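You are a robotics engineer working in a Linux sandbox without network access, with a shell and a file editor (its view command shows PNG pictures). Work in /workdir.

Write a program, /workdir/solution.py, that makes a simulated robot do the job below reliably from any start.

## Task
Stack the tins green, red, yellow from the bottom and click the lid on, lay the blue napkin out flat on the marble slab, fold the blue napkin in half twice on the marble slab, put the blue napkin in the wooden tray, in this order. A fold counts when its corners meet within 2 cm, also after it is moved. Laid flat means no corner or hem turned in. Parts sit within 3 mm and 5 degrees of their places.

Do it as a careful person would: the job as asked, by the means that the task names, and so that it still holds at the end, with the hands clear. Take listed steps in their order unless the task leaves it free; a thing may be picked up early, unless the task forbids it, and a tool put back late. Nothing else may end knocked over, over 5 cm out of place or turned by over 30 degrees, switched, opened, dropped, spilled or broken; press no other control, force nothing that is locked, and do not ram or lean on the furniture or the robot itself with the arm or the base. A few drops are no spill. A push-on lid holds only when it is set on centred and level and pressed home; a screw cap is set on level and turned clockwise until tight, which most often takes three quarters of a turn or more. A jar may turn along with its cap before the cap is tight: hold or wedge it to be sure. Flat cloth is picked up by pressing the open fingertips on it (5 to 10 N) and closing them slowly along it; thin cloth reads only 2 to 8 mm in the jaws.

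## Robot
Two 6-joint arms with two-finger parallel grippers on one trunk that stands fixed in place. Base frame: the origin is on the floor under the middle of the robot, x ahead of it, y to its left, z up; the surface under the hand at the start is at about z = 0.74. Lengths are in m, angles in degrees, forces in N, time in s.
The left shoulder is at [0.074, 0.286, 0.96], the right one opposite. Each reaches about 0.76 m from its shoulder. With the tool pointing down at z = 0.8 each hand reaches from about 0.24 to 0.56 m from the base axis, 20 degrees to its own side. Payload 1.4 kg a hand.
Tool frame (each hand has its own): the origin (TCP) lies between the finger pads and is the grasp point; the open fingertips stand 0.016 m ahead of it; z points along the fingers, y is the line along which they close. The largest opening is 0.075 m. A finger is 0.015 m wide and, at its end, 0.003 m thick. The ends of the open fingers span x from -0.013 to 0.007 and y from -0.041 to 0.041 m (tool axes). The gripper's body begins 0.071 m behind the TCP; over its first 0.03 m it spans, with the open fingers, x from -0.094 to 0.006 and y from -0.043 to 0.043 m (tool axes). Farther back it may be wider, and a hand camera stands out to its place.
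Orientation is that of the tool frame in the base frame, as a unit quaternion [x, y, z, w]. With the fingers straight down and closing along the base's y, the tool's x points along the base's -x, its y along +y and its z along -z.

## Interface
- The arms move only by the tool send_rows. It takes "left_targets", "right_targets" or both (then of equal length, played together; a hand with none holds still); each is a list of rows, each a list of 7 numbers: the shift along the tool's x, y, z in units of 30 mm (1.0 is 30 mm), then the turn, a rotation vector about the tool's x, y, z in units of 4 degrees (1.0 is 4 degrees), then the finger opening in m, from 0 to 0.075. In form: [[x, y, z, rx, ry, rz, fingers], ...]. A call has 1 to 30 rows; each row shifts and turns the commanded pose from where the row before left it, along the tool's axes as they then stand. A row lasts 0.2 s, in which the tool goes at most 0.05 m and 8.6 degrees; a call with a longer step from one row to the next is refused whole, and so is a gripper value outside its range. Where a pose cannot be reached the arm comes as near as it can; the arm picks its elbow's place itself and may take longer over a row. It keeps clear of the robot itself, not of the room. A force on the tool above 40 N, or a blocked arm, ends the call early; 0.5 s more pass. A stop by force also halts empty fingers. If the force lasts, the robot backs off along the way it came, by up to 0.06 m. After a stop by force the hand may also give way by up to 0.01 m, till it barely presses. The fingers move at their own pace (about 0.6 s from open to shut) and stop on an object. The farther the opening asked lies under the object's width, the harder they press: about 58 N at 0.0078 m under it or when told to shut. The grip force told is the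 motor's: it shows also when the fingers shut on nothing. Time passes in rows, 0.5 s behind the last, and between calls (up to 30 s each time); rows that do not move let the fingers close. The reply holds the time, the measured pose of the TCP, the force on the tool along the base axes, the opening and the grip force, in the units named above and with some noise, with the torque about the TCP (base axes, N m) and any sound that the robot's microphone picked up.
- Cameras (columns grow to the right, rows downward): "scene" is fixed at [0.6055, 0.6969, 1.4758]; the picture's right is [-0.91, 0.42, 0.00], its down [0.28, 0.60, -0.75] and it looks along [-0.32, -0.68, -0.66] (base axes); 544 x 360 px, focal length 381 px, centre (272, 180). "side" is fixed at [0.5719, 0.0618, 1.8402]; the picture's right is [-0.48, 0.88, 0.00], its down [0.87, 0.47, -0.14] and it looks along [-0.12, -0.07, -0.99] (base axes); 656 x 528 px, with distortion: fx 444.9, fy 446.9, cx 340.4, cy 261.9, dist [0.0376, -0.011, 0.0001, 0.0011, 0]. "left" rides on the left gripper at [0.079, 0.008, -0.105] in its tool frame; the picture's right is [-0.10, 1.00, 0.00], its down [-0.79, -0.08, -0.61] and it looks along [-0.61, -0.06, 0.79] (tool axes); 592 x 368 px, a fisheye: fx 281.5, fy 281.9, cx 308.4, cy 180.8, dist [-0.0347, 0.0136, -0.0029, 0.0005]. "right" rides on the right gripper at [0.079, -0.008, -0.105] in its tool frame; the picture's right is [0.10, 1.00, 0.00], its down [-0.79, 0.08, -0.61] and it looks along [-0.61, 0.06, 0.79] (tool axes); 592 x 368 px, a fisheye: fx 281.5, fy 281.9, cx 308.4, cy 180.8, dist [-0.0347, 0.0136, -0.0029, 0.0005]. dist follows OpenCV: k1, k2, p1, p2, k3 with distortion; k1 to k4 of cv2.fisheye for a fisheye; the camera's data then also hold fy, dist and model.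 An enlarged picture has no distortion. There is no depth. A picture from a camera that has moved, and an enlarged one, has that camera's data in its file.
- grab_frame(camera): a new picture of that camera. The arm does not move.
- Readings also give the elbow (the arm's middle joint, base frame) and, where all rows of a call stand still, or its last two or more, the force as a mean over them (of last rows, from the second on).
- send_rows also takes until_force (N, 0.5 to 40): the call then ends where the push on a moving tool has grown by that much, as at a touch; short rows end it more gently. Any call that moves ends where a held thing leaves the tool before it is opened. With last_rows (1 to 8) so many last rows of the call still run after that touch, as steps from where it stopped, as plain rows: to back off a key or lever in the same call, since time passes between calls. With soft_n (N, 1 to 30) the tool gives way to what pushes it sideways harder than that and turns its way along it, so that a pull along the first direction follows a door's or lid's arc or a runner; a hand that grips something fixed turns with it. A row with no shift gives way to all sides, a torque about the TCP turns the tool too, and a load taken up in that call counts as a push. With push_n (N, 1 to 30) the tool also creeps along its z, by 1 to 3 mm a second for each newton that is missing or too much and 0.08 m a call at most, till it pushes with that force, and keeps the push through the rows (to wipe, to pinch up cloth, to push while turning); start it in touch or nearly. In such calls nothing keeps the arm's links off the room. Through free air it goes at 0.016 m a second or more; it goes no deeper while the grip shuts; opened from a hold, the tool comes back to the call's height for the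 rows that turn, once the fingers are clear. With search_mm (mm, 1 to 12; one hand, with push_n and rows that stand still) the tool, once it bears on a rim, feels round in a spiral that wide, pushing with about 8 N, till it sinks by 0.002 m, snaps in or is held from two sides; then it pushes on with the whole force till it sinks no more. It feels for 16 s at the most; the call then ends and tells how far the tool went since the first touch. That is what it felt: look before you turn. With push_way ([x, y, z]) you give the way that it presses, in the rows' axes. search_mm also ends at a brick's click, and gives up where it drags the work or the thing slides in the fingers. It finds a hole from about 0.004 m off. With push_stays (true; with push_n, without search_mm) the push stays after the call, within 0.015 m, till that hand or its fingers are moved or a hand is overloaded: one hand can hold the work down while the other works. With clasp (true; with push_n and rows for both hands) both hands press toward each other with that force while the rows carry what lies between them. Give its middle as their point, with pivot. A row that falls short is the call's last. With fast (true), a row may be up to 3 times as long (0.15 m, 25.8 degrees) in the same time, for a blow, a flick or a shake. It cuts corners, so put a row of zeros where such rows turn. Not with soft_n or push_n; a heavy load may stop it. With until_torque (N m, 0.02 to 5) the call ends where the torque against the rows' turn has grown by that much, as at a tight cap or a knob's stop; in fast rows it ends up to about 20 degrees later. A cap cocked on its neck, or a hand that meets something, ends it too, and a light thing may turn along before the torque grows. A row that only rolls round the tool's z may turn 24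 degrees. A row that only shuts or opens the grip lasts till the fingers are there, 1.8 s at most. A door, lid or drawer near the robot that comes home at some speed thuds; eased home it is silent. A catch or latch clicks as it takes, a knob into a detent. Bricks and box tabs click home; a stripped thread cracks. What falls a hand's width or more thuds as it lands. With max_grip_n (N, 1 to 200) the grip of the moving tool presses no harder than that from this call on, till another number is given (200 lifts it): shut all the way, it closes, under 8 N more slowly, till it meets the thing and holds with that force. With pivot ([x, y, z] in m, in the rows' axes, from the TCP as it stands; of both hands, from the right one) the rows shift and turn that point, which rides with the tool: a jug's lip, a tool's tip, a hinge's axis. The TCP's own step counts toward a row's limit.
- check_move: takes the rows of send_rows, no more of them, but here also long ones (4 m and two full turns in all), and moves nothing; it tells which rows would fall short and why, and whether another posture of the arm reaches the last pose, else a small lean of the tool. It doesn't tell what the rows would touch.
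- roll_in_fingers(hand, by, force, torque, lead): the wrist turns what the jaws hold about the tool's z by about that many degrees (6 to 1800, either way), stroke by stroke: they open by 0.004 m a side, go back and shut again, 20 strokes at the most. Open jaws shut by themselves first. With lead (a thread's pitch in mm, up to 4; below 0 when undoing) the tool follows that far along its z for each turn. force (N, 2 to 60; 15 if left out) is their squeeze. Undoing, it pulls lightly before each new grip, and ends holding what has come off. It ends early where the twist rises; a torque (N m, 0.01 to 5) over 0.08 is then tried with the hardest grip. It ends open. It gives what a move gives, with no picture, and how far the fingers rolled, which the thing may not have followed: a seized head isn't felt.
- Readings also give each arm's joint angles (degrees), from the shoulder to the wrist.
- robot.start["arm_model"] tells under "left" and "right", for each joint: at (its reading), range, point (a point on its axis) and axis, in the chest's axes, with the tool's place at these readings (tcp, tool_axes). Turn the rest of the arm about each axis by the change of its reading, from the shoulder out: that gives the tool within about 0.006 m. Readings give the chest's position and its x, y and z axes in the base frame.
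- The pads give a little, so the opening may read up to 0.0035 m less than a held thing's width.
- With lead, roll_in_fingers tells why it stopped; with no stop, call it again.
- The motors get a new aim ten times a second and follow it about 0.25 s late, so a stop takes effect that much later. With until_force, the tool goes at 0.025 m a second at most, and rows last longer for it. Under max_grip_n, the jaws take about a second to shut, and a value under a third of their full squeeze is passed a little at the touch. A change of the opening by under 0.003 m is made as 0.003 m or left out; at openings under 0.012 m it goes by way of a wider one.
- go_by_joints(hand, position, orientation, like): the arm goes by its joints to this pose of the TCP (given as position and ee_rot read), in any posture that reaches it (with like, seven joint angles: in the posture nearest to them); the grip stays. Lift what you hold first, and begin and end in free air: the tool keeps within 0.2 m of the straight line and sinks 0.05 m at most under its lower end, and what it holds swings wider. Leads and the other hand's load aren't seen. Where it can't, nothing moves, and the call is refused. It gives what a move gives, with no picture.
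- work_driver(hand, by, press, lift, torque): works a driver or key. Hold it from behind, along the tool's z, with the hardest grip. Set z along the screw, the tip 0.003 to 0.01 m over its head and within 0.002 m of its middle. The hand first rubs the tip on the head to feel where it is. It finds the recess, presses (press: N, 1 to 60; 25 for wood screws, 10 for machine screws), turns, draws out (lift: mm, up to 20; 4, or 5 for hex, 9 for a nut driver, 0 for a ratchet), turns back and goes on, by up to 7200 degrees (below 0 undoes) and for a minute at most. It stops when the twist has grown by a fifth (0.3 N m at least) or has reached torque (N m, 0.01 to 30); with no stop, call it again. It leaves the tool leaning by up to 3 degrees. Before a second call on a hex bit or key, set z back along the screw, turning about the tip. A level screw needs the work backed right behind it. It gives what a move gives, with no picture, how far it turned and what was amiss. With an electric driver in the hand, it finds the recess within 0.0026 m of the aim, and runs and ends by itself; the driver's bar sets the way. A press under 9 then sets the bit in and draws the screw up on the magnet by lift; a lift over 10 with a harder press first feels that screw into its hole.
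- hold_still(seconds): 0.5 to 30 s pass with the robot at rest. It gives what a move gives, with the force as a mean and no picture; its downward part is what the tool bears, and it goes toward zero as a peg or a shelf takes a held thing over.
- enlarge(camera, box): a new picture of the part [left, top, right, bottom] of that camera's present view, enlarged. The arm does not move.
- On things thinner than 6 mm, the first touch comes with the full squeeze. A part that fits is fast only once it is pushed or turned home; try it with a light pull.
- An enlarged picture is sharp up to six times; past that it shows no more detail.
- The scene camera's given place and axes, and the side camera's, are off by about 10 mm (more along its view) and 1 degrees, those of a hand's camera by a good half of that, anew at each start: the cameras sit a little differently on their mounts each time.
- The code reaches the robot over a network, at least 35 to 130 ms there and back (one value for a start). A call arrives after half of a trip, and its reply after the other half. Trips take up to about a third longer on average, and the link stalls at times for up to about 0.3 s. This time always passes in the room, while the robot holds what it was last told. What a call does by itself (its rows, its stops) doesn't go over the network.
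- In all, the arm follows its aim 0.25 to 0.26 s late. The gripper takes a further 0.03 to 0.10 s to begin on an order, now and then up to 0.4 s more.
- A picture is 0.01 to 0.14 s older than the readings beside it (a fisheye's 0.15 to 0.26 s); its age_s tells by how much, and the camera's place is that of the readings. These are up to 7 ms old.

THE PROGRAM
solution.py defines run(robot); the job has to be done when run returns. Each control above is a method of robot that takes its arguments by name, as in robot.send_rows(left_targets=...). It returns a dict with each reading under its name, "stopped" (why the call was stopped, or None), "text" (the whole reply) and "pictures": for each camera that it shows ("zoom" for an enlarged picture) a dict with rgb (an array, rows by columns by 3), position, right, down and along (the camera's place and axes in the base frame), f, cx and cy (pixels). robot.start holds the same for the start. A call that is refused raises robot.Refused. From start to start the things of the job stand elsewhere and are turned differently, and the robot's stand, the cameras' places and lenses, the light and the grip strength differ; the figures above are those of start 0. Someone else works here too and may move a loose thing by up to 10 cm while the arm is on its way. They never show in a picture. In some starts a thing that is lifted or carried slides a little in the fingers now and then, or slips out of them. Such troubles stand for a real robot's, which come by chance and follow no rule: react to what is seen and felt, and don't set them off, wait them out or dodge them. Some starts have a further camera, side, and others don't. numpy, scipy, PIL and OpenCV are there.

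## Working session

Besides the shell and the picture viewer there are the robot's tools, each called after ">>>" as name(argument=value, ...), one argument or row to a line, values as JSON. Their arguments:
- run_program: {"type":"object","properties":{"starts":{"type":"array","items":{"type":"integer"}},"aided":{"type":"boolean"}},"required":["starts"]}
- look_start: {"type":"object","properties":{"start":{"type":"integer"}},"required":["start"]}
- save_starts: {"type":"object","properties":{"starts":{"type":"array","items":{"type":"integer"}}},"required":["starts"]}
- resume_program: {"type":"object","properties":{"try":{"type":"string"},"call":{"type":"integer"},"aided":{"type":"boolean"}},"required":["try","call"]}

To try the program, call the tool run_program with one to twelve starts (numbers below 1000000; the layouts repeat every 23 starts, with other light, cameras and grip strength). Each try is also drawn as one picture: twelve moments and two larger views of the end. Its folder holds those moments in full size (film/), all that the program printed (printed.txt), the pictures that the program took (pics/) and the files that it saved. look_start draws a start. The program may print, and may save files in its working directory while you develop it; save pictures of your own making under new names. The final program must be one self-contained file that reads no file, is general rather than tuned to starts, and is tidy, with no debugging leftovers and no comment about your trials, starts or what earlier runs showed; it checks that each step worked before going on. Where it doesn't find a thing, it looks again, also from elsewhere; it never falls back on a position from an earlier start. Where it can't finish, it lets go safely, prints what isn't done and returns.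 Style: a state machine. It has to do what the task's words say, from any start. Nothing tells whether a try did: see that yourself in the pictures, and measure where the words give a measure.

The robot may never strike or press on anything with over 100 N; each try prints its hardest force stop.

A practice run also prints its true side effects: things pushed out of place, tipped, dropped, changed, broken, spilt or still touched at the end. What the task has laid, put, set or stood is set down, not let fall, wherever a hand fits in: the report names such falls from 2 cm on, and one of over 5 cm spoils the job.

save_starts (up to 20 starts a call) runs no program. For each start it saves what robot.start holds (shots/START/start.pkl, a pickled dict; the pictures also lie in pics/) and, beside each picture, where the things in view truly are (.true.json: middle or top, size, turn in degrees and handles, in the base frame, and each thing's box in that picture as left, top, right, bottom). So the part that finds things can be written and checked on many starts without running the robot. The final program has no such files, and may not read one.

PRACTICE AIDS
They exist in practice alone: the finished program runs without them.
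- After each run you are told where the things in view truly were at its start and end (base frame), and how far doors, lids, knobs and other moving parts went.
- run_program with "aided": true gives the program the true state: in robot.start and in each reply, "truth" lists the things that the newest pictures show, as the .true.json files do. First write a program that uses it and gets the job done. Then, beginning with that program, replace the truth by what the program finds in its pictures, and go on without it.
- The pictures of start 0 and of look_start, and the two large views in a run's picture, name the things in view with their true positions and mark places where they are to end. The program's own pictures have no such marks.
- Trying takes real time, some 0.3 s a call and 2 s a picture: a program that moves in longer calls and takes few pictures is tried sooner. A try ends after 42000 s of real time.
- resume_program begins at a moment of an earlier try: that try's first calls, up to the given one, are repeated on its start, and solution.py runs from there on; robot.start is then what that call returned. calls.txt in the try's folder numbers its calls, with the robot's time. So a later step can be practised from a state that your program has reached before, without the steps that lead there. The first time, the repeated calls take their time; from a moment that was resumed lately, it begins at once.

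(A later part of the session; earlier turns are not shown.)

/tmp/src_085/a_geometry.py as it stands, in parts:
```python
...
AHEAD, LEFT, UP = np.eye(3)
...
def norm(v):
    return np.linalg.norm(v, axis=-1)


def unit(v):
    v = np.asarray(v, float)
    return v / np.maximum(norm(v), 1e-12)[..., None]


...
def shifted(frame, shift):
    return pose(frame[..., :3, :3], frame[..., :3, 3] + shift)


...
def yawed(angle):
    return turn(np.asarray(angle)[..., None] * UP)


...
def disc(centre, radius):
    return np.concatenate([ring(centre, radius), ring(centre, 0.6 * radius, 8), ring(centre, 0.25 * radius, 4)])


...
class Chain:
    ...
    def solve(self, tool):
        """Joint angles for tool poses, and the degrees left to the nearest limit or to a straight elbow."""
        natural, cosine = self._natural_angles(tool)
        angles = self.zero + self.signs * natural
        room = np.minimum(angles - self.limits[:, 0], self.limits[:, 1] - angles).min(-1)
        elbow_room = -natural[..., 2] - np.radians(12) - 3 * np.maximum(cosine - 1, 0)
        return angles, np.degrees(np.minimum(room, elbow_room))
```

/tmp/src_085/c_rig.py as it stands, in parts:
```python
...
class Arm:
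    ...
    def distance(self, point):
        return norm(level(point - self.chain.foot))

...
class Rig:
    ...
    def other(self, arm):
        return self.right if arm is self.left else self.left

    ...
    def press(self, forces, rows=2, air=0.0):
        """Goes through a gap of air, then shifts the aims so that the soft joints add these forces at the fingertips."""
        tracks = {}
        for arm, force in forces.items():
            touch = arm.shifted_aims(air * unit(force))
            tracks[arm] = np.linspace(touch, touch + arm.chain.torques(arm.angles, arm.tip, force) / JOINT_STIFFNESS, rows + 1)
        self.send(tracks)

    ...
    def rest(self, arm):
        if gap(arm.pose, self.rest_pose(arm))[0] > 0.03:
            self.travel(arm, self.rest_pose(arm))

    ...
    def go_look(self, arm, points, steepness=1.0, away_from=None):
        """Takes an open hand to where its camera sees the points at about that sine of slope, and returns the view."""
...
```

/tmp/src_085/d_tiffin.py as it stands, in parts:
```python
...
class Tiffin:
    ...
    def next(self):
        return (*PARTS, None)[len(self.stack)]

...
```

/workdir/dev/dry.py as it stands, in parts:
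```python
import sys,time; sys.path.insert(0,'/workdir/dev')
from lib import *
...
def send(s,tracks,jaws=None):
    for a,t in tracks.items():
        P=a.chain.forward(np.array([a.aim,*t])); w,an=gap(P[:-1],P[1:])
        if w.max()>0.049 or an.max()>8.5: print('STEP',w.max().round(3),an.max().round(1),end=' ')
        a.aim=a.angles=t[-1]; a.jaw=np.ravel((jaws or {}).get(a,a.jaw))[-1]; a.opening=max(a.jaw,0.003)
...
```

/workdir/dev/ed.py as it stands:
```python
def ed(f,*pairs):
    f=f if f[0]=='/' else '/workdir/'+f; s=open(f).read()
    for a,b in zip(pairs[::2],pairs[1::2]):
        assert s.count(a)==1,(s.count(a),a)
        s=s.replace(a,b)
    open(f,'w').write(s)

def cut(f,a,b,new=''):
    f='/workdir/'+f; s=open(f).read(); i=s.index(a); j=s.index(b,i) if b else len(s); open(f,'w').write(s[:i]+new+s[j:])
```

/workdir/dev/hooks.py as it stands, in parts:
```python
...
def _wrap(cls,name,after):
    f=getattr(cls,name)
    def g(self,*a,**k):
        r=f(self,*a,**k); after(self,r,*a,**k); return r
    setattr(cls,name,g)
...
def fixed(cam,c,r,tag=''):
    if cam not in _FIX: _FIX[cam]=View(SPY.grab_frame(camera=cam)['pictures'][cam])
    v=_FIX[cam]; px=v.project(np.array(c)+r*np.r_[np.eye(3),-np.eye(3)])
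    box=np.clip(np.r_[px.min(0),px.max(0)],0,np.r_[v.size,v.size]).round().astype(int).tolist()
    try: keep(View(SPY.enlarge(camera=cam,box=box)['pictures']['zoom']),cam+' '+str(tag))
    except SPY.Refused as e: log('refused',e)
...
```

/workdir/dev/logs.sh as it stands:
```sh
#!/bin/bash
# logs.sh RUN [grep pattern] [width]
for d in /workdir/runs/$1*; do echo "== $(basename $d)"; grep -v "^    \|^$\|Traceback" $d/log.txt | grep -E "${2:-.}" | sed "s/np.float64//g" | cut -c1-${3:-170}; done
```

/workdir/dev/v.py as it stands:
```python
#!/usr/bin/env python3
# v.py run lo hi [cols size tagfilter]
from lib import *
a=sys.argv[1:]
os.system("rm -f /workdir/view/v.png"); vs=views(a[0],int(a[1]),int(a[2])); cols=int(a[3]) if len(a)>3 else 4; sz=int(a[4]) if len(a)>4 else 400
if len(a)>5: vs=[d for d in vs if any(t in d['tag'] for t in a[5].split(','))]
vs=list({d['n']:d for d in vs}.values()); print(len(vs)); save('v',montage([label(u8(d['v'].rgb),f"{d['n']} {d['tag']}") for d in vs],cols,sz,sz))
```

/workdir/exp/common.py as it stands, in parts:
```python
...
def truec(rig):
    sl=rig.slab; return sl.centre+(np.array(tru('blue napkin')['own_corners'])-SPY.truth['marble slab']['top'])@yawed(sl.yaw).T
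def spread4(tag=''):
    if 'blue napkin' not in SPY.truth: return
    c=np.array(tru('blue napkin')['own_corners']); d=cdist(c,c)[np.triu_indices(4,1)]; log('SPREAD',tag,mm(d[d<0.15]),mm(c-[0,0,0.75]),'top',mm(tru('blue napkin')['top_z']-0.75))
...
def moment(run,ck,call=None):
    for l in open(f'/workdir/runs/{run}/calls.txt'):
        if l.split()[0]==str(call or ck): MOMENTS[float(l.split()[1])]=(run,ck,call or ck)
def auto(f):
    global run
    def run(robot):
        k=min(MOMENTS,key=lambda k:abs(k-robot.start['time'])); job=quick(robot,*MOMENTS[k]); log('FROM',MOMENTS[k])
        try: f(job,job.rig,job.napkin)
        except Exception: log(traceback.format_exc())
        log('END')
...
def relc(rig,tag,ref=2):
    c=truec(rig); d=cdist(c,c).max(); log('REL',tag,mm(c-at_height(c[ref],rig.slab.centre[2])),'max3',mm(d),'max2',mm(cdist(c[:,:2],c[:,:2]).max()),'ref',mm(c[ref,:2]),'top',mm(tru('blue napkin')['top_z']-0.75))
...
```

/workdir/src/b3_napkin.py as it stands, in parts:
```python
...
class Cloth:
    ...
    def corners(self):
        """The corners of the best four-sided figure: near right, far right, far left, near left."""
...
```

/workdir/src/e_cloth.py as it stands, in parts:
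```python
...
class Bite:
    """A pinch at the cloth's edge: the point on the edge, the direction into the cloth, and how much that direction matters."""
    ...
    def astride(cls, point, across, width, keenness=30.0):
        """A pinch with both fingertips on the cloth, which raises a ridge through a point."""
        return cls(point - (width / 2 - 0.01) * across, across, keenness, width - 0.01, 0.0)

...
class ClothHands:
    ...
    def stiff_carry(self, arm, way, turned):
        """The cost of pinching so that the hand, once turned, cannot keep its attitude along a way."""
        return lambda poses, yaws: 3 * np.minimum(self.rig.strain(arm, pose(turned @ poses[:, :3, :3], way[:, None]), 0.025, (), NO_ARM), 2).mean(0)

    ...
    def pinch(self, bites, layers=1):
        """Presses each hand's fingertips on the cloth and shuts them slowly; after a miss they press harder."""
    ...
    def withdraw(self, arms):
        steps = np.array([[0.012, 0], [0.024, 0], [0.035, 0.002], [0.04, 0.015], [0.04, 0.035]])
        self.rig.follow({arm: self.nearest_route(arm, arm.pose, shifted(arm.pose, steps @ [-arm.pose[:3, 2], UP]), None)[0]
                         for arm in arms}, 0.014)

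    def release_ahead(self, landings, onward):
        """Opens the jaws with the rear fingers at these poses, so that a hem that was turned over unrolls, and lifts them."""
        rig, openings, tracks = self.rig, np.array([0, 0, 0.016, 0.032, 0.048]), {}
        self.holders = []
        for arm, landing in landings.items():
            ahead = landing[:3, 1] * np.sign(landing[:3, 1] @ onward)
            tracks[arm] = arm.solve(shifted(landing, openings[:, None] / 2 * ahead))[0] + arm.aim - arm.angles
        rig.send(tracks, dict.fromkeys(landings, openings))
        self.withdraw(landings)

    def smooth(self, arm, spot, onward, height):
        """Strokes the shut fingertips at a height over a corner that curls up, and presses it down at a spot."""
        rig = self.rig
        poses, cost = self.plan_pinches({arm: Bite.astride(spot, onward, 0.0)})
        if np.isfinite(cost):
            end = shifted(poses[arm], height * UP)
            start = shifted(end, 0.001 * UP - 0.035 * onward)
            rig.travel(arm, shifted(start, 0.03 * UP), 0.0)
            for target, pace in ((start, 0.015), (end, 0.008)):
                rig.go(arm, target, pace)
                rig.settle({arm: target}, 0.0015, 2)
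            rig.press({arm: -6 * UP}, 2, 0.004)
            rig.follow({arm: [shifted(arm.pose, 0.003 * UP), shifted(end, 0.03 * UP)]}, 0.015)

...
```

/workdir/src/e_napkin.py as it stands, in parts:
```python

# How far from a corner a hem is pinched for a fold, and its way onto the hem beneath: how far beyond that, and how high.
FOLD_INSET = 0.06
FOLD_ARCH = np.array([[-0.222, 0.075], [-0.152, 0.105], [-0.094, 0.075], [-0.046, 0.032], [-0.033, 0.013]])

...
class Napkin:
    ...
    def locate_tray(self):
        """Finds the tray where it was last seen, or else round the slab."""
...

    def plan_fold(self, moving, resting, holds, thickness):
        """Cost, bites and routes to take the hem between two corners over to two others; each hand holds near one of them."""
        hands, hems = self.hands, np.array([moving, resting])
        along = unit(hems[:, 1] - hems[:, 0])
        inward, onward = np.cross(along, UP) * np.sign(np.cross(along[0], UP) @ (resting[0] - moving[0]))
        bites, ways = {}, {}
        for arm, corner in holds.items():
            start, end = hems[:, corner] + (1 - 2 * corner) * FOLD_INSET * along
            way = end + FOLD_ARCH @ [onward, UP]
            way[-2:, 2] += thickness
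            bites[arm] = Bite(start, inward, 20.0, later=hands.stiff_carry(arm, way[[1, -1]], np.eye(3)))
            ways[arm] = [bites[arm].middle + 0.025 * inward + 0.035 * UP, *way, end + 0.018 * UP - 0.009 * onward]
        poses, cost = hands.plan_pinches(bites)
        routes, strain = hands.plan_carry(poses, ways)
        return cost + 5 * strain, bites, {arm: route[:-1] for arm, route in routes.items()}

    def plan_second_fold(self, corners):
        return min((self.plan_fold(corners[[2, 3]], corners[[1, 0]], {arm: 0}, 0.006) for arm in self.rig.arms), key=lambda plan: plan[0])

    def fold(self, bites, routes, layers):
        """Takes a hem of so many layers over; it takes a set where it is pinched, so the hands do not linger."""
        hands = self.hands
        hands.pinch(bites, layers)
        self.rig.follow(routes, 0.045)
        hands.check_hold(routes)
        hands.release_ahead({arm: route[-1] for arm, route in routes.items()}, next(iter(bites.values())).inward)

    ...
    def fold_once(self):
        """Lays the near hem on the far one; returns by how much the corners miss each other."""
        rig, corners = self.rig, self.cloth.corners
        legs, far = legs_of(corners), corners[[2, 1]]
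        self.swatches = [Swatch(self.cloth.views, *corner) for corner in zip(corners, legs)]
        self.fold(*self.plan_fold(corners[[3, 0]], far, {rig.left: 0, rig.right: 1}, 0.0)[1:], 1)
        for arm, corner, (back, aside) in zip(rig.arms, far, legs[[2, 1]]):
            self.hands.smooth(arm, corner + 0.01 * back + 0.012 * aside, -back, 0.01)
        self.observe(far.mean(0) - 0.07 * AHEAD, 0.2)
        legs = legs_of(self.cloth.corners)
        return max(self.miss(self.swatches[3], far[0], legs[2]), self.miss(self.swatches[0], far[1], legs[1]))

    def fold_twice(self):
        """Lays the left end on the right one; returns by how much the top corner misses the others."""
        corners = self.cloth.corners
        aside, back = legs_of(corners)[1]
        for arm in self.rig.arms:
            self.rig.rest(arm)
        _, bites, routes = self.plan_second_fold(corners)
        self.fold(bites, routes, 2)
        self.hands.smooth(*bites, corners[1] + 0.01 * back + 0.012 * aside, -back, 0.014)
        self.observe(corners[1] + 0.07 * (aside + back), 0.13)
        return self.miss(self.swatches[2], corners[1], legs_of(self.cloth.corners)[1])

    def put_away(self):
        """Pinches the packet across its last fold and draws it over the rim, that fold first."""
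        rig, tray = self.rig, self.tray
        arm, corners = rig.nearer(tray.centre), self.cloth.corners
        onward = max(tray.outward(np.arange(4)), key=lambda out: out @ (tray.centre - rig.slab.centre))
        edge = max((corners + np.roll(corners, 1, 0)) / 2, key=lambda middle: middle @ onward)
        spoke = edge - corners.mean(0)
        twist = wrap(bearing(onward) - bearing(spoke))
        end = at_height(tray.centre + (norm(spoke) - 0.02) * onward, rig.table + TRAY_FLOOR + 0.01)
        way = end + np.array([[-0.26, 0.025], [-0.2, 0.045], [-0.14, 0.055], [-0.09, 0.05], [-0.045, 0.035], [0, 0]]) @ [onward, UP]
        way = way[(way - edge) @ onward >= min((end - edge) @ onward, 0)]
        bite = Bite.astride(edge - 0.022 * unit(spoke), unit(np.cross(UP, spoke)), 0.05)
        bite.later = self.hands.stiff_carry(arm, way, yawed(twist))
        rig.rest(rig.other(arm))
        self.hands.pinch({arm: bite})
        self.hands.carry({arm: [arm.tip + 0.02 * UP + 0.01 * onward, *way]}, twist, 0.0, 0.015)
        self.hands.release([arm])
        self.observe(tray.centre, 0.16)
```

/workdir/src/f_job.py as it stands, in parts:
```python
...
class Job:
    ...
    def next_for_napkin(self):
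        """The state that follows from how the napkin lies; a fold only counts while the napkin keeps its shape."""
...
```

View /workdir/view/v.png

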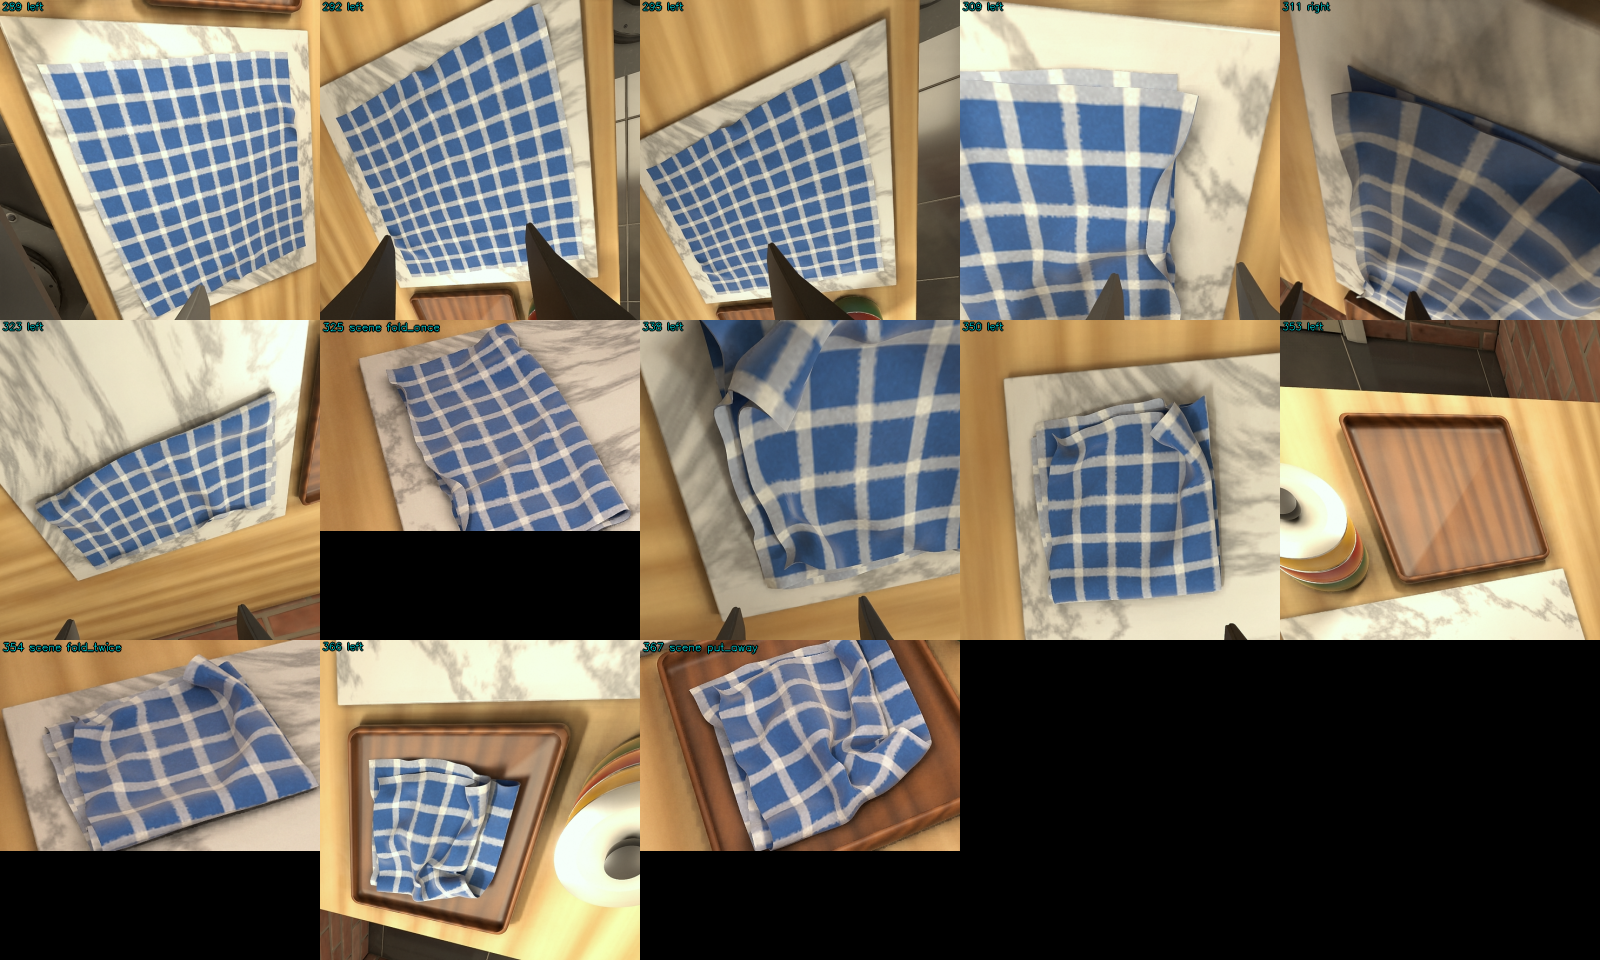

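```bash
cd /workdir; for d in runs/*; do if grep -q "seen put_away" $d/log.txt 2>/dev/null; then echo == $d; grep -E "NAP|drawn|SHAPE put" $d/log.txt | grep -B2 -A1 "SHAPE put" | cut -c1-190; fi; done | head -70; which gcc cc g++ clang; python3 -c "import mujoco" ; ls exp
```

```text
== runs/035_start17
[462 642s 742r]   drawn 0.042 9 [('right', 0.0029, [-1.0, -3.0, 6.0])]
[487 694s 852r]   drawn 0.044000000000000004 9 [('left', 0.0025, [0.0, -0.0, 6.0])]
[494 712s 896r]   SHAPE put_away -> done sides [163, 169, 166, 173] cg [4, 1, 1, 11] eg 5 true [7, 52, 22, 31] [52, 32] 0.28
== runs/039_start7
[426 634s 626r] NAP held [[488, 499, 767], [498, 496, 766], [522, 499, 776], [509, 511, 772]] open 0.23 top 0.822 jaws []
[429 638s 636r] NAP released [[487, 500, 766], [498, 496, 765], [523, 501, 776], [509, 513, 772]] open 0.26 top 0.776 jaws []
[432 642s 640r]   SHAPE put_away -> fetch sides [191, 166, 160, 156] cg [15, 21, 2, 0] eg 21 true [12, 28, 19, 26] [37, 21] 0.26
== runs/048_start7
[463 737s 497r] NAP fold_twice [[537, 243, 751], [528, 239, 752], [530, 241, 751], [540, 265, 754]] open 0.25 top 0.776 jaws []
[474 759s 573r]   drawn 0.044000000000000004 9 [('left', 0.0026, [-3.0, -2.0, 4.0])]
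[481 774s 630r]   SHAPE put_away -> fetch sides [180, 170, 155, 158] cg [2, 22, 3, 2] eg 8 true [24, 3, 12, 14] [21, 15] 0.26
[482 774s 631r] NAP put_away [[645, 572, 762], [632, 552, 761], [632, 555, 761], [632, 567, 760]] open 0.26 top 0.766 jaws []
== runs/049_start7
[495 772s 165r] NAP 2 [[654, 577, 774], [645, 572, 771], [646, 573, 772], [639, 585, 768]] open 0.19 top 0.835 jaws []
[497 773s 173r] NAP 3 [[649, 586, 776], [641, 580, 772], [642, 582, 772], [637, 591, 768]] open 0.21 top 0.817 jaws []
[502 780s 186r]   SHAPE put_away -> fetch sides [182, 158, 152, 162] cg [8, 7, 2, 5] eg 11 true [10, 2, 11, 14] [8, 13] 0.25
[503 780s 187r] NAP end [[648, 584, 776], [641, 578, 773], [642, 580, 773], [637, 589, 768]] open 0.25 top 0.776 jaws []
== runs/051_start12
[481 781s 1707r] NAP fold_twice [[491, 251, 751], [475, 232, 751], [481, 232, 756], [497, 261, 758]] open 0.25 top 0.78 jaws []
[492 802s 1821r]   drawn [0.044 0.   ] 9 [('left', 0.0026, [0.0, -3.0, 4.0])]
[499 818s 1925r]   SHAPE put_away -> fetch sides [159, 192, 154, 176] cg [3, 11, 3, 3] eg 2 true [17, 27, 31, 46] [22, 56] 0.28
[500 818s 1926r] NAP put_away [[535, 533, 746], [520, 526, 746], [527, 549, 758], [539, 578, 757]] open 0.28 top 0.771 jaws []
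== runs/051_start18
[591 897s 1842r] NAP fold_twice [[366, -22, 754], [374, -4, 757], [372, 2, 751], [362, -8, 765]] open 0.26 top 0.78 jaws []
[603 915s 1944r]   drawn [0.044 0.   ] 9 [('left', 0.0032, [5.0, -3.0, 5.0])]
[610 932s 2058r]   SHAPE put_away -> done sides [165, 156, 152, 155] cg [8, 13, 2, 4] eg 9 true [22, 9, 19, 18] [16, 18] 0.25
[610 932s 2058r] NAP  [[513, 289, 751], [524, 308, 752], [521, 302, 746], [509, 304, 761]] open 0.25 top 0.777 jaws []
== runs/051_start3
[521 837s 1594r] NAP fold_twice [[475, -61, 754], [436, -32, 750], [466, -49, 751], [440, -80, 753]] open 0.24 top 0.787 jaws []
[534 857s 1685r]   drawn [0.044 0.   ] 9 [('left', 0.0027, [-1.0, -6.0, 6.0])]
[541 873s 1761r]   SHAPE put_away -> fetch sides [146, 180, 149, 158] cg [3, 31, 2, 31] eg 27 true [29, 19, 45, 52] [10, 33] 0.23
[542 873s 1762r] NAP put_away [[539, 260, 754], [512, 258, 745], [530, 260, 749], [499, 228, 748]] open 0.23 top 0.788 jaws []
== runs/051_start8
[714 1235s 3197r] NAP fold_twice [[495, 156, 754], [492, 182, 751], [504, 169, 751], [492, 152, 751]] open 0.25 top 0.781 jaws []
[727 1259s 3268r]   drawn [0.044 0.   ] 9 [('left', 0.0026, [-0.0, -1.0, 4.0])]
[734 1275s 3315r]   SHAPE put_away -> done sides [167, 153, 158, 158] cg [4, 5, 3, 4] eg 3 true [16, 13, 12, 7] [17, 11] 0.25
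[734 1275s 3315r] NAP  [[618, 446, 755], [619, 459, 746], [631, 453, 746], [620, 448, 749]] open 0.25 top 0.77 jaws []
== runs/054_start14
[509 756s 1725r] NAP fold_twice [[541, -71, 753], [515, -55, 752], [551, -51, 751], [534, -67, 756]] open 0.26 top 0.776 jaws []
[535 812s 1850r]   drawn [0.05 0.  ] 9 [('left', 0.0062, [-1.0, -0.0, 3.0])]
[551 828s 1899r]   SHAPE put_away -> done sides [152, 156, 131, 170] cg [20, 3, 3, 8] eg 7 true [23, 30, 25, 7] [31, 21] 0.23
[551 828s 1899r] NAP  [[564, 178, 746], [584, 189, 746], [588, 159, 746], [569, 175, 750]] open 0.23 top 0.777 jaws []
== runs/054_start15
[364 517s 1169r] NAP fold_twice [[445, 164, 755], [431, 148, 752], [431, 132, 751], [440, 156, 752]] open 0.27 top 0.779 jaws []
[386 558s 1303r]   drawn [0.05 0.  ] 9 [('left', 0.0021, [2.0, -1.0, 5.0])]
[402 574s 1362r]   SHAPE put_away -> done sides [176, 162, 160, 164] cg [4, 7, 1, 5] eg 6 true [21, 16, 23, 14] [35, 8] 0.27
[402 574s 1362r] NAP  [[398, 526, 749], [383, 541, 746], [367, 543, 748], [389, 536, 746]] open 0.27 top 0.772 jaws []
== runs/054_start16
[490 705s 1444r] NAP fold_twice [[531, -83, 751], [528, -90, 751], [541, -59, 753], [528, -61, 751]] open 0.26 top 0.778 jaws []
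[516 761s 1617r]   drawn [0.05 0.  ] 9 [('left', 0.005, [1.0, -1.0, 6.0])]
[535 782s 1690r]   SHAPE put_away -> put_away sides [178, 163, 132, 153] cg [10, 11, 3, 6] eg 5 true [8, 29, 7, 23] [21, 30] 0.24
[535 782s 1690r] NAP  [[503, 254, 746], [496, 257, 746], [524, 252, 748], [526, 258, 746]] open 0.24 top 0.774 jaws []
== runs/065_start15
[443 627s 562r] NAP  [[481, 253, 765], [473, 281, 776], [520, 261, 751], [483, 296, 758]] open 0.26 top 0.776 jaws []
[451 644s 633r]   drawn [('left', 6.3, [-6, 4, 4], 'yaw 87 z [-0.01  0.3  -0.95]')]
[467 669s 691r]   SHAPE put_away -> done sides [168, 153, 146, 157] cg [16, 1, 1, 3] eg 10 true [36, 57, 51, 46] [45, 23] 0.26
[467 669s 691r] NAP  [[523, 523, 760], [514, 556, 772], [562, 540, 746], [520, 568, 753]] open 0.26 top 0.772 jaws []
== runs/076_start15
[695 1128s 1833r] NAP  [[529, 276, 754], [496, 263, 758], [505, 284, 763], [504, 261, 752]] open 0.27 top 0.779 jaws []
[701 1145s 1878r]   drawn [('left', 8.8, [0, 6, 5], 'yaw 93 z [-0.02  0.3  -0.95]')]
[720 1175s 1938r]   SHAPE put_away -> done sides [160, 151, 159, 155] cg [2, 5, 4, 4] eg 6 true [37, 36, 33, 31] [29, 7] 0.26
[720 1175s 1938r] NAP  [[557, 523, 749], [521, 513, 748], [538, 544, 756], [528, 514, 746]] open 0.26 top 0.777 jaws []
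== runs/086_start15
[353 490s 185r] NAP  [[568, 142, 751], [549, 153, 764], [568, 150, 751], [572, 154, 753]] open 0.26 top 0.787 jaws []
[359 502s 222r]   drawn [('left', 2.4, [-1, 6, 4], 'yaw 95 z [-0.03  0.3  -0.95]')]
[366 518s 288r]   SHAPE put_away -> fetch sides [166, 168, 155, 127] cg [1, 7, 5, 7] eg 11 true [26, 14, 6, 18] [21, 13] 0.25
c1.py
c2.py
c3.py
c4.py
cal3.py
cal4.py
calib.py
common.py
common2.py
common3.py
common4.py
d1.py
d2.py
d3.py
d4.py
d5.py
d6.py
d7.py
d8.py
e1.py
f1.py
f2.py
f3.py
f4.py
f5.py
film.py
full.py
g.py
g1.py
g2.py
g3.py
g4.py
geom0.py
h.py
i.py
ident.py
j.py
lib0.py
p.py
probe.py
s1.py
s2.py
t1.py
view0.py
w1.pywhich: no gcc in (/usr/local/sbin:/usr/local/bin:/usr/sbin:/usr/bin:/sbin:/bin)
which: no cc in (/usr/local/sbin:/usr/local/bin:/usr/sbin:/usr/bin:/sbin:/bin)
which: no g++ in (/usr/local/sbin:/usr/local/bin:/usr/sbin:/usr/bin:/sbin:/bin)
which: no clang in (/usr/local/sbin:/usr/local/bin:/usr/sbin:/usr/bin:/sbin:/bin)
```

```bash
cd /workdir; cat > /tmp/e.py <<'EOF'
import sys; sys.path.insert(0,'/workdir/dev')
from ed import *
ed('src/e_napkin.py','''        bite = Bite.astride(edge - 0.022 * unit(spoke), unit(np.cross(UP, spoke)), 0.05)
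        bite.later = self.hands.stiff_carry(arm, way, yawed(twist))
''','''        bite = Bite(edge, -unit(spoke), 20.0, 0.026, np.radians(5), self.hands.stiff_carry(arm, way, yawed(twist)))
''')
EOF
python3 /tmp/e.py; cat >> exp/common.py <<'EOF'
moment('086_start15',353)
EOF
cat > exp/k.py <<'EOF'
_wrap(ClothHands,'pinch',lambda h,r,b,*a:(fixed('scene',next(iter(b)).tip,0.1),relc(h.rig,'pinched')))
_wrap(ClothHands,'carry',lambda h,r,b,*a:(fixed('scene',next(iter(b)).tip,0.1),relc(h.rig,'carried')))
def f(j,r,n):
    fixed('scene',n.cloth.centre,0.1); relc(r,'before'); n.put_away(); relc(r,'after'); fixed('scene',n.cloth.centre,0.1); j.next_for_napkin()
auto(f)
EOF
dev/x.sh exp/common.py exp/k.py; python3 -c "import solution"
```

```text
(no output)
```

>>> resume_program(
  try="086_start15",
  call=353,
  aided=true,
)

```text
start 15: the program ran to its end; ended at 520 s after 20 calls; force stops 0; side effects: none; picture: runs/087_start15/film.png
truly, at the start (base frame, m): green tiffin tin middle [0.295, 0.54, 0.763], turned -90.0 degrees; red tiffin tin middle [0.307, 0.056, 0.763], turned -113.0 degrees; yellow tiffin tin middle [0.277, 0.66, 0.763], turned 119.0 degrees; tiffin lid middle [0.272, -0.083, 0.754], turned 131.0 degrees; blue napkin middle [0.556, 0.024, 0.76], its own corners [[0.559, 0.053, 0.741], [0.631, -0.002, 0.742], [0.59, 0.061, 0.778], [0.464, 0.024, 0.741]], 21% lying open; marble slab top [0.41, 0.29, 0.75], turned -90.0 degrees; lunch tray top [0.468, 0.6, 0.745], turned -89.0 degrees; wooden tray middle [0.468, 0.6, 0.751], turned -89.0 degrees
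truly, at the end (base frame, m): green tiffin tin middle [0.295, 0.54, 0.763], turned -90.0 degrees; red tiffin tin middle [0.295, 0.541, 0.803], turned -43.0 degrees; yellow tiffin tin middle [0.295, 0.542, 0.843], turned 121.0 degrees; tiffin lid middle [0.295, 0.542, 0.874], turned -148.0 degrees; blue napkin middle [0.47, 0.587, 0.749], its own corners [[0.542, 0.504, 0.746], [0.526, 0.525, 0.758], [0.542, 0.51, 0.746], [0.546, 0.513, 0.748]], 26% lying open; marble slab top [0.41, 0.29, 0.75], turned -90.0 degrees; lunch tray top [0.468, 0.6, 0.745], turned -89.0 degrees
```

```bash
cd /workdir; dev/logs.sh 087 . 260; cd dev; python3 v.py 087_start15 0 9999 5 320
```

```text
== 087_start15
00:06:33
[353 490s 0r] FROM ('086_start15', 353, 353)
[355 490s 1r] REL before [[0, -8, 1], [-19, 3, 14], [0, 0, 1], [4, 4, 3]] max3 26 max2 23 ref [569, 152] top 37
[360 499s 26r]   drawn [('left', 8.8, [7, -15, 4], 'yaw 6 z [ 0.31 -0.04 -0.95]')]
[361 499s 27r] REL pinched [[0, -7, 1], [-18, 5, 15], [0, 0, 1], [4, 4, 2]] max3 26 max2 22 ref [569, 148] top 36
[364 508s 66r] REL carried [[0, -5, -4], [-16, 15, 8], [0, 0, -4], [4, 3, -2]] max3 28 max2 26 ref [542, 512] top 28
[369 517s 82r]   seen put_away 1 share 0.27 hem [0.159] open 0.26
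[369 517s 82r] REL after [[0, -6, -4], [-16, 15, 8], [0, 0, -4], [4, 3, -2]] max3 29 max2 26 ref [542, 512] top 28
[373 520s 85r]   SHAPE put_away -> done sides [148, 163, 161, 157] cg [1, 7, 3, 3] eg 4 true [29, 25, 5, 10] [6, 25] 0.26
[373 520s 85r] NAP  [[542, 504, 746], [526, 525, 758], [542, 510, 746], [546, 513, 748]] open 0.26 top 0.778 jaws []
[373 520s 85r] END
6
```

View /workdir/view/v.png

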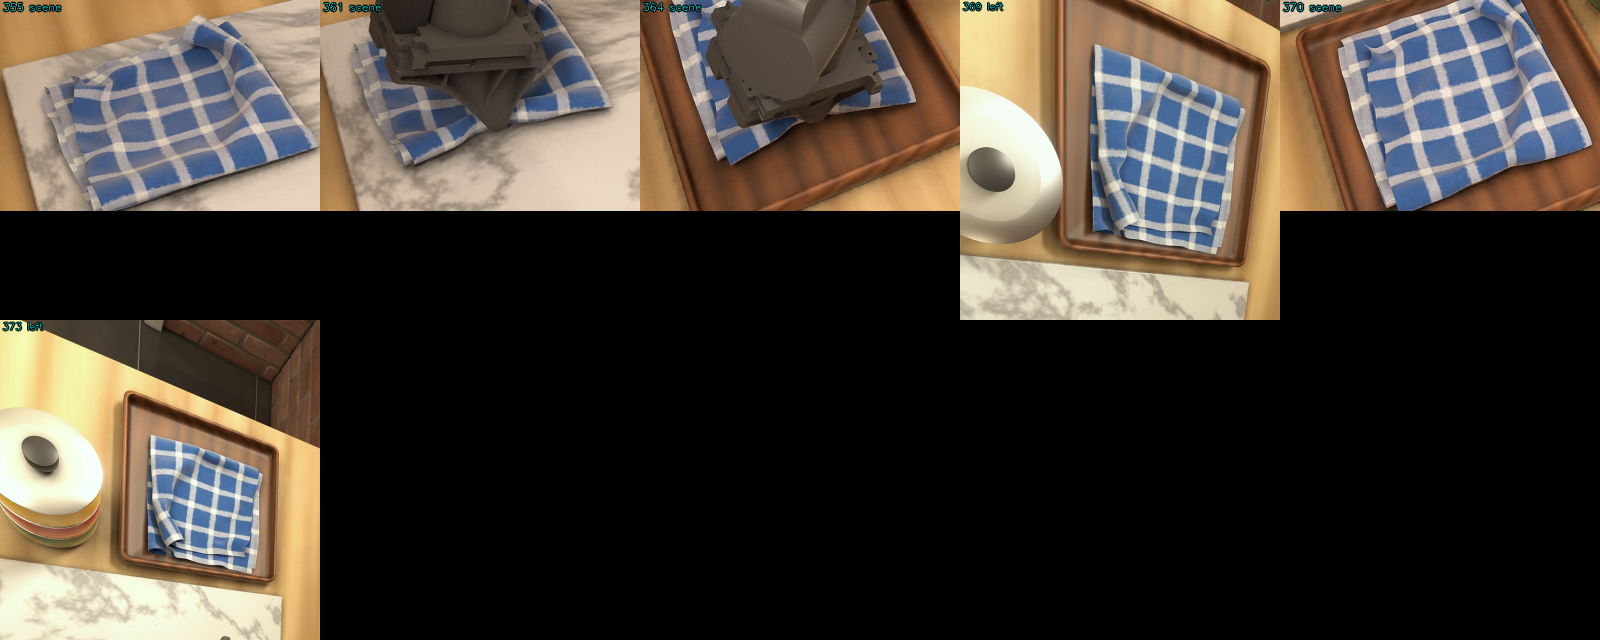

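```bash
cd /workdir; cat > /tmp/e.py <<'EOF'
import sys; sys.path.insert(0,'/workdir/dev')
from ed import *
ed('src/e_napkin.py','(norm(spoke) - 0.02) * onward','(norm(spoke) - 0.008) * onward',
'''# How far from a corner a hem is pinched for a fold, and its way onto the hem beneath: how far beyond that, and how high.
FOLD_INSET = 0.06
''','''# How far from a corner the hem is pinched for each fold, and its way onto the hem beneath: how far beyond that, and how high.
FOLD_INSETS = {1: 0.025, 2: 0.06}
''','holds, thickness):','holds, layers):','* FOLD_INSET *','* FOLD_INSETS[layers] *','way[-2:, 2] += thickness','way[-2:, 2] += 0.006 * (layers - 1)','{arm: 0}, 0.006)','{arm: 0}, 2)','rig.right: 1}, 0.0)','rig.right: 1}, 1)',
'''        for arm, corner, (back, aside) in zip(rig.arms, far, legs[[2, 1]]):
            self.hands.smooth(arm, corner + 0.01 * back + 0.012 * aside, -back, 0.01)
''','','hands.release_ahead(','hands.lay_hem(')
cut('src/e_cloth.py','    def release_ahead','    def smooth','''    def lay_hem(self, landings, onward):
        """Opens the jaws with the rear fingers at these poses, so that a turned hem unrolls; they then stroke it out and press it."""
        rig, tracks = self.rig, {}
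        openings = np.array([0, 0, 0.016, 0.032, 0.048, 0.042, 0.036, 0.03, 0.024])
        shifts = np.c_[openings / 2, np.maximum.accumulate(openings) - openings]
        self.holders = []
        for arm, landing in landings.items():
            ahead = landing[:3, 1] * np.sign(landing[:3, 1] @ onward)
            tracks[arm] = arm.solve(shifted(landing, shifts @ [ahead, onward]))[0] + arm.aim - arm.angles
        rig.send(tracks, dict.fromkeys(landings, openings))
        rig.press(dict.fromkeys(landings, -5 * UP), 2, 0.008)
        self.withdraw(landings)

''')
ed('src/e_cloth.py','steps = np.array([[0.012, 0], [0.024, 0], [0.035, 0.002],','steps = np.array([[0, 0.002], [0.012, 0.002], [0.024, 0.002], [0.035, 0.004],')
EOF
python3 /tmp/e.py; sed -i 's/release_ahead/lay_hem/g' exp/common.py dev/dry2.py; dev/x.sh exp/common.py exp/g.py; python3 -c "import solution"
```

```text
(no output)
```

>>> resume_program(
  try="054_start15",
  call=286,
  aided=true,
)

```text
start 15: the program ran to its end; ended at 510 s after 80 calls; force stops 0; side effects: none; picture: runs/088_start15/film.png
truly, at the start (base frame, m): green tiffin tin middle [0.295, 0.54, 0.763], turned -90.0 degrees; red tiffin tin middle [0.307, 0.056, 0.763], turned -113.0 degrees; yellow tiffin tin middle [0.277, 0.66, 0.763], turned 119.0 degrees; tiffin lid middle [0.272, -0.083, 0.754], turned 131.0 degrees; blue napkin middle [0.556, 0.024, 0.76], its own corners [[0.559, 0.053, 0.741], [0.631, -0.002, 0.742], [0.59, 0.061, 0.778], [0.464, 0.024, 0.741]], 21% lying open; marble slab top [0.41, 0.29, 0.75], turned -90.0 degrees; lunch tray top [0.468, 0.6, 0.745], turned -89.0 degrees; wooden tray middle [0.468, 0.6, 0.751], turned -89.0 degrees
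truly, at the end (base frame, m): green tiffin tin middle [0.295, 0.54, 0.763], turned -90.0 degrees; red tiffin tin middle [0.295, 0.541, 0.803], turned -43.0 degrees; yellow tiffin tin middle [0.295, 0.542, 0.843], turned 121.0 degrees; tiffin lid middle [0.295, 0.542, 0.874], turned -148.0 degrees; blue napkin middle [0.468, 0.594, 0.75], its own corners [[0.533, 0.514, 0.747], [0.532, 0.546, 0.771], [0.542, 0.512, 0.746], [0.532, 0.506, 0.746]], 26% lying open; marble slab top [0.41, 0.29, 0.75], turned -90.0 degrees; lunch tray top [0.468, 0.6, 0.745], turned -89.0 degrees
```

```bash
cd /workdir; dev/logs.sh 088 "drawn|landed|SPREAD|swatch|SETB|Err" 220; cd dev; python3 v.py 088_start15 297 9999 5 320
```

```text
== 088_start15
[304 411s 41r]   drawn [('left', 2.4, [10, 6, 4], 'yaw 93 z [-0.04  0.5  -0.86]'), ('right', 2.4, [14, 5, 2], 'yaw 94 z [-0.04  0.58 -0.81]')]
[305 415s 60r]   landed [([3, 1, 7], [0.01, 0.5, -0.87], [[-1, 16, -5], [20, 28, -19]]), ([-6, 3, 2], [0.34, 0.61, -0.71], [[36, -29, -14], [-3, -19, 5]])]
[308 423s 88r] SPREAD released [17, 9] [[551, 440, 10], [545, 453, 1], [562, 147, 1], [554, 144, 1]] top 16
[316 435s 99r]   swatch top shift [-3, -8] fit 0.94 true-found [[-1, -1, 5], [-7, 12, -4]]
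[316 435s 99r]   swatch top shift [-16, -8] fit 0.9 true-found [[10, 5, -4], [2, 2, -4]]
[318 435s 102r] SPREAD fold_once [17, 9] [[551, 440, 10], [545, 453, 1], [562, 147, 1], [554, 144, 1]] top 16
[326 449s 122r]   drawn [('left', 4.6, [0, -16, 5], 'yaw 3 z [ 0.   -0.01 -1.  ]')]
[327 452s 133r]   landed [([3, 4, 6], [0.01, -0.03, -1.0], [[46, -20, -11], [20, 28, -7], [61, -24, -24], [52, -28, -24]])]
[330 458s 149r] SPREAD released [38, 10, 8, 45, 44, 10] [[552, 149, 4], [539, 171, 32], [561, 147, 1], [552, 142, 1]] top 32
[341 469s 172r] SPREAD smoothed [32, 10, 6, 38, 38, 10] [[551, 148, 3], [544, 166, 29], [561, 147, 1], [552, 142, 1]] top 31
[344 473s 175r]   swatch top shift [-4, 16] fit 0.6 true-found [[-6, -9, -2], [-13, 9, 24], [4, -10, -4], [-5, -15, -4]]
[348 479s 181r] SPREAD fold_twice [32, 10, 6, 38, 38, 10] [[551, 148, 3], [544, 166, 29], [561, 147, 1], [552, 142, 1]] top 31
[355 490s 213r]   drawn [('left', 1.8, [6, -15, 4], 'yaw 2 z [ 0.3  -0.05 -0.95]')]
[366 509s 268r] SPREAD put_away [40, 9, 8, 43, 47, 12] [[533, 514, -3], [532, 546, 21], [542, 512, -4], [532, 506, -4]] top 27
11
```

View /workdir/view/v.png

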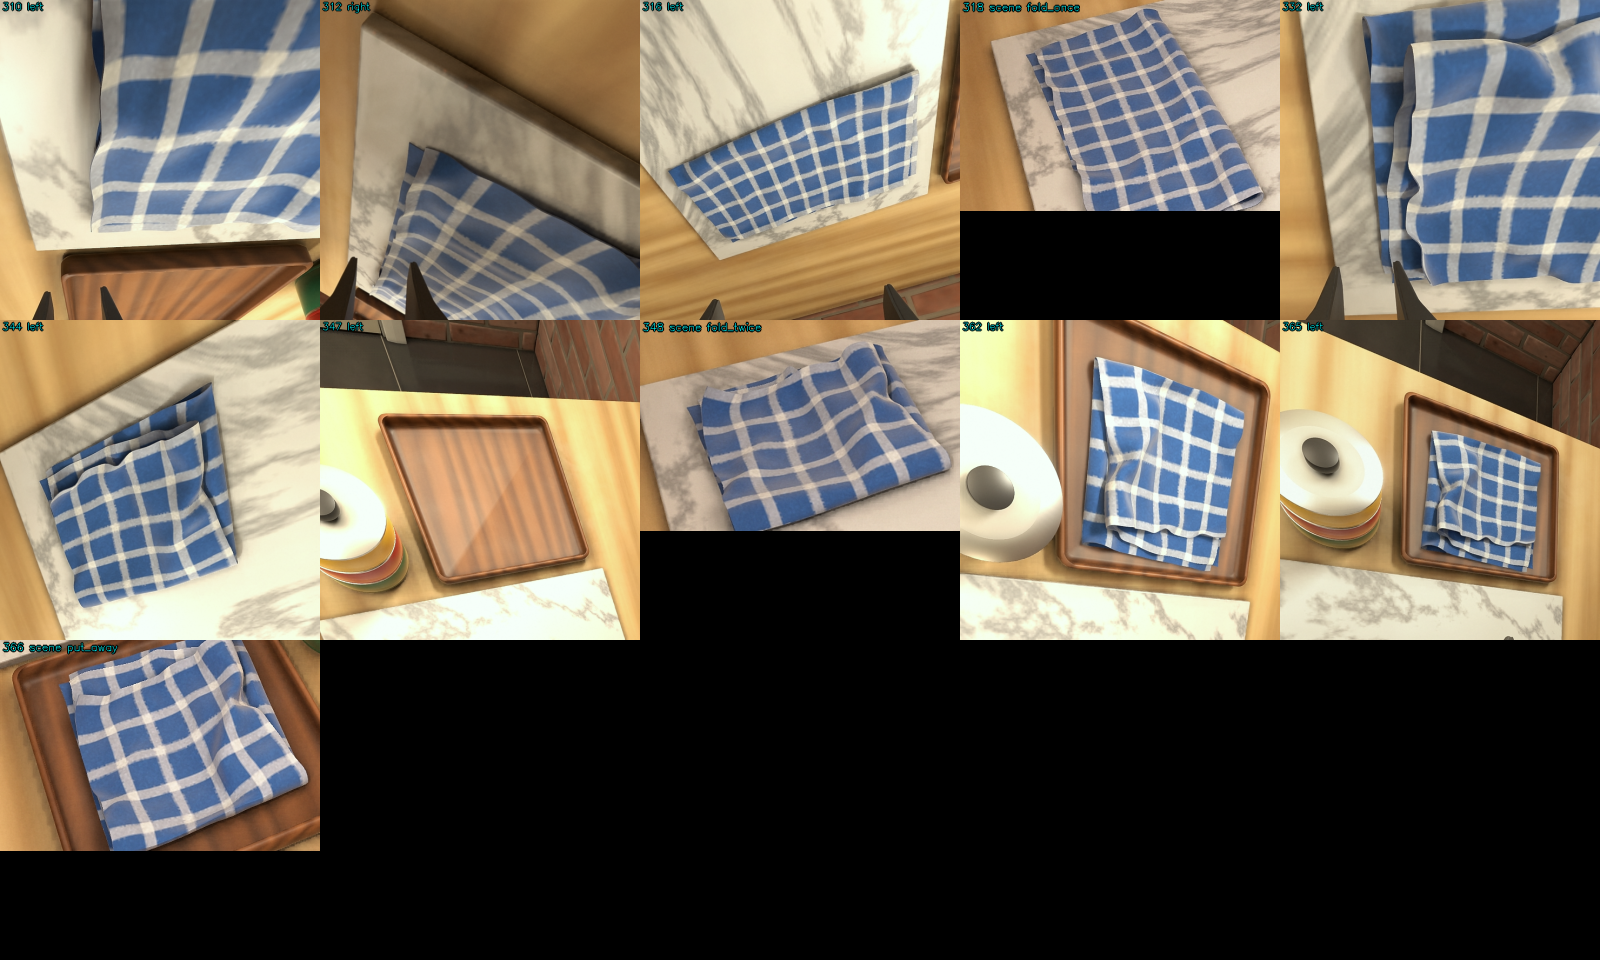

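```bash
cd /workdir; for r in 082 083 084 085; do dev/logs.sh $r "CASE|REL (pinched|released|smoothed)" 150; done; cat > /tmp/e.py <<'EOF'
import sys; sys.path.insert(0,'/workdir/dev')
from ed import *
ed('src/e_napkin.py','''        self.hands.smooth(*bites, corners[1] + 0.01 * back + 0.012 * aside, -back, 0.014)
''','''        for inset in (0.038, 0.018):
            self.hands.smooth(*bites, corners[1] + 0.01 * back + inset * aside, -back, 0.011)
''','Bite(edge, -unit(spoke), 20.0, 0.026, np.radians(5),','Bite(edge + 0.004 * unit(spoke), -unit(spoke), 20.0, 0.03, np.radians(9),','''        self.hands.pinch({arm: bite})
''','''        self.hands.pinch({arm: bite}, 3)
''')
EOF
python3 /tmp/e.py; cat >> exp/common.py <<'EOF'
moment('088_start15',316)
EOF
cat > exp/k.py <<'EOF'
FOLD_TOLERANCE=np.inf
_wrap(ClothHands,'pinch',lambda h,r,b,*a:spread4('pinched'))
def side(j,r,n,tag):
    c=truec(r).mean(0); a=r.right if r.right.distance(c)<0.75 else r.left; r.rest(r.other(a)); r.go_look(a,disc(c+[-0.05,0.05,0],0.11),0.45); r.rest(a)
def f(j,r,n):
    n.fold_twice(); side(j,r,n,'f2'); n.locate_tray(); n.put_away(); spread4('put'); fixed('scene',n.cloth.centre,0.1)
auto(f)
EOF
dev/x.sh exp/common.py exp/k.py; python3 -c "import solution"
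```

```text
== 082_start15
[354 492s 0r] CASE {'ins': 0.055}
[362 502s 26r] REL pinched [[-294, -6, 27], [-303, -16, 1], [0, 0, 1], [-3, -1, 2]] max3 303 max2 303 ref [553, 305] top 27
[366 509s 49r] REL released [[9, -6, 3], [3, -11, 19], [0, 0, 1], [1, -1, 1]] max3 21 max2 11 ref [553, 305] top 34
[378 521s 76r] REL smoothed [[10, -3, 2], [4, -9, 14], [0, 0, 1], [2, 1, 1]] max3 17 max2 10 ref [552, 305] top 34
== 083_start15
[354 492s 0r] CASE {'lean': 25}
[364 503s 26r] REL pinched [[-302, -9, 17], [-312, -18, 1], [0, 0, 1], [-3, 0, 2]] max3 313 max2 313 ref [554, 305] top 23
[368 510s 55r] REL released [[4, 1, 1], [0, -2, 19], [0, 0, 1], [2, -1, 1]] max3 19 max2 5 ref [556, 307] top 32
[381 523s 87r] REL smoothed [[4, 4, 1], [0, -1, 14], [0, 0, 1], [2, 1, 2]] max3 14 max2 6 ref [556, 307] top 32
== 084_start15
[354 492s 0r] CASE {'back': True, 'lean': 50}
[363 503s 24r] REL pinched [[8, 1, 11], [0, 0, 1], [312, 2, 1], [312, -5, 1]] max3 312 max2 312 ref [251, 301] top 18
[367 510s 51r] REL released [[8, 1, 11], [0, 0, 1], [169, 28, 1], [93, -77, 17]] max3 171 max2 171 ref [250, 301] top 38
[378 520s 68r] REL smoothed [[-161, -27, 11], [-169, -28, 1], [0, 0, 1], [-76, -105, 17]] max3 171 max2 171 ref [419, 329] top 38
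== 085_start15
[354 492s 0r] CASE {'back': True, 'lean': 25, 'ins': 0.055}
[363 503s 33r] REL pinched [[7, 1, 11], [0, 0, 1], [304, -7, 11], [299, -12, 29]] max3 304 max2 304 ref [254, 300] top 30
[367 510s 65r] REL released [[7, 1, 11], [0, 0, 1], [17, -10, 16], [10, -17, 17]] max3 25 max2 20 ref [253, 300] top 32
[380 522s 102r] REL smoothed [[-4, 11, 11], [-11, 10, 1], [0, 0, 10], [-10, -4, 9]] max3 17 max2 16 ref [264, 290] top 26
```

>>> resume_program(
  try="088_start15",
  call=316,
  aided=true,
)

```text
start 15: the program ran to its end; ended at 507 s after 52 calls; force stops 0; side effects: none; picture: runs/089_start15/film.png
truly, at the start (base frame, m): green tiffin tin middle [0.295, 0.54, 0.763], turned -90.0 degrees; red tiffin tin middle [0.307, 0.056, 0.763], turned -113.0 degrees; yellow tiffin tin middle [0.277, 0.66, 0.763], turned 119.0 degrees; tiffin lid middle [0.272, -0.083, 0.754], turned 131.0 degrees; blue napkin middle [0.556, 0.024, 0.76], its own corners [[0.559, 0.053, 0.741], [0.631, -0.002, 0.742], [0.59, 0.061, 0.778], [0.464, 0.024, 0.741]], 21% lying open; marble slab top [0.41, 0.29, 0.75], turned -90.0 degrees; lunch tray top [0.468, 0.6, 0.745], turned -89.0 degrees; wooden tray middle [0.468, 0.6, 0.751], turned -89.0 degrees
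truly, at the end (base frame, m): green tiffin tin middle [0.295, 0.54, 0.763], turned -90.0 degrees; red tiffin tin middle [0.295, 0.541, 0.803], turned -43.0 degrees; yellow tiffin tin middle [0.295, 0.542, 0.843], turned 121.0 degrees; tiffin lid middle [0.295, 0.542, 0.874], turned -148.0 degrees; blue napkin middle [0.479, 0.208, 0.754], its own corners [[0.545, 0.126, 0.751], [0.539, 0.137, 0.767], [0.563, 0.142, 0.751], [0.554, 0.136, 0.751]], 26% lying open; marble slab top [0.41, 0.29, 0.75], turned -90.0 degrees; lunch tray top [0.468, 0.6, 0.745], turned -89.0 degrees; wooden tray middle [0.468, 0.6, 0.751], turned -89.0 degrees
```

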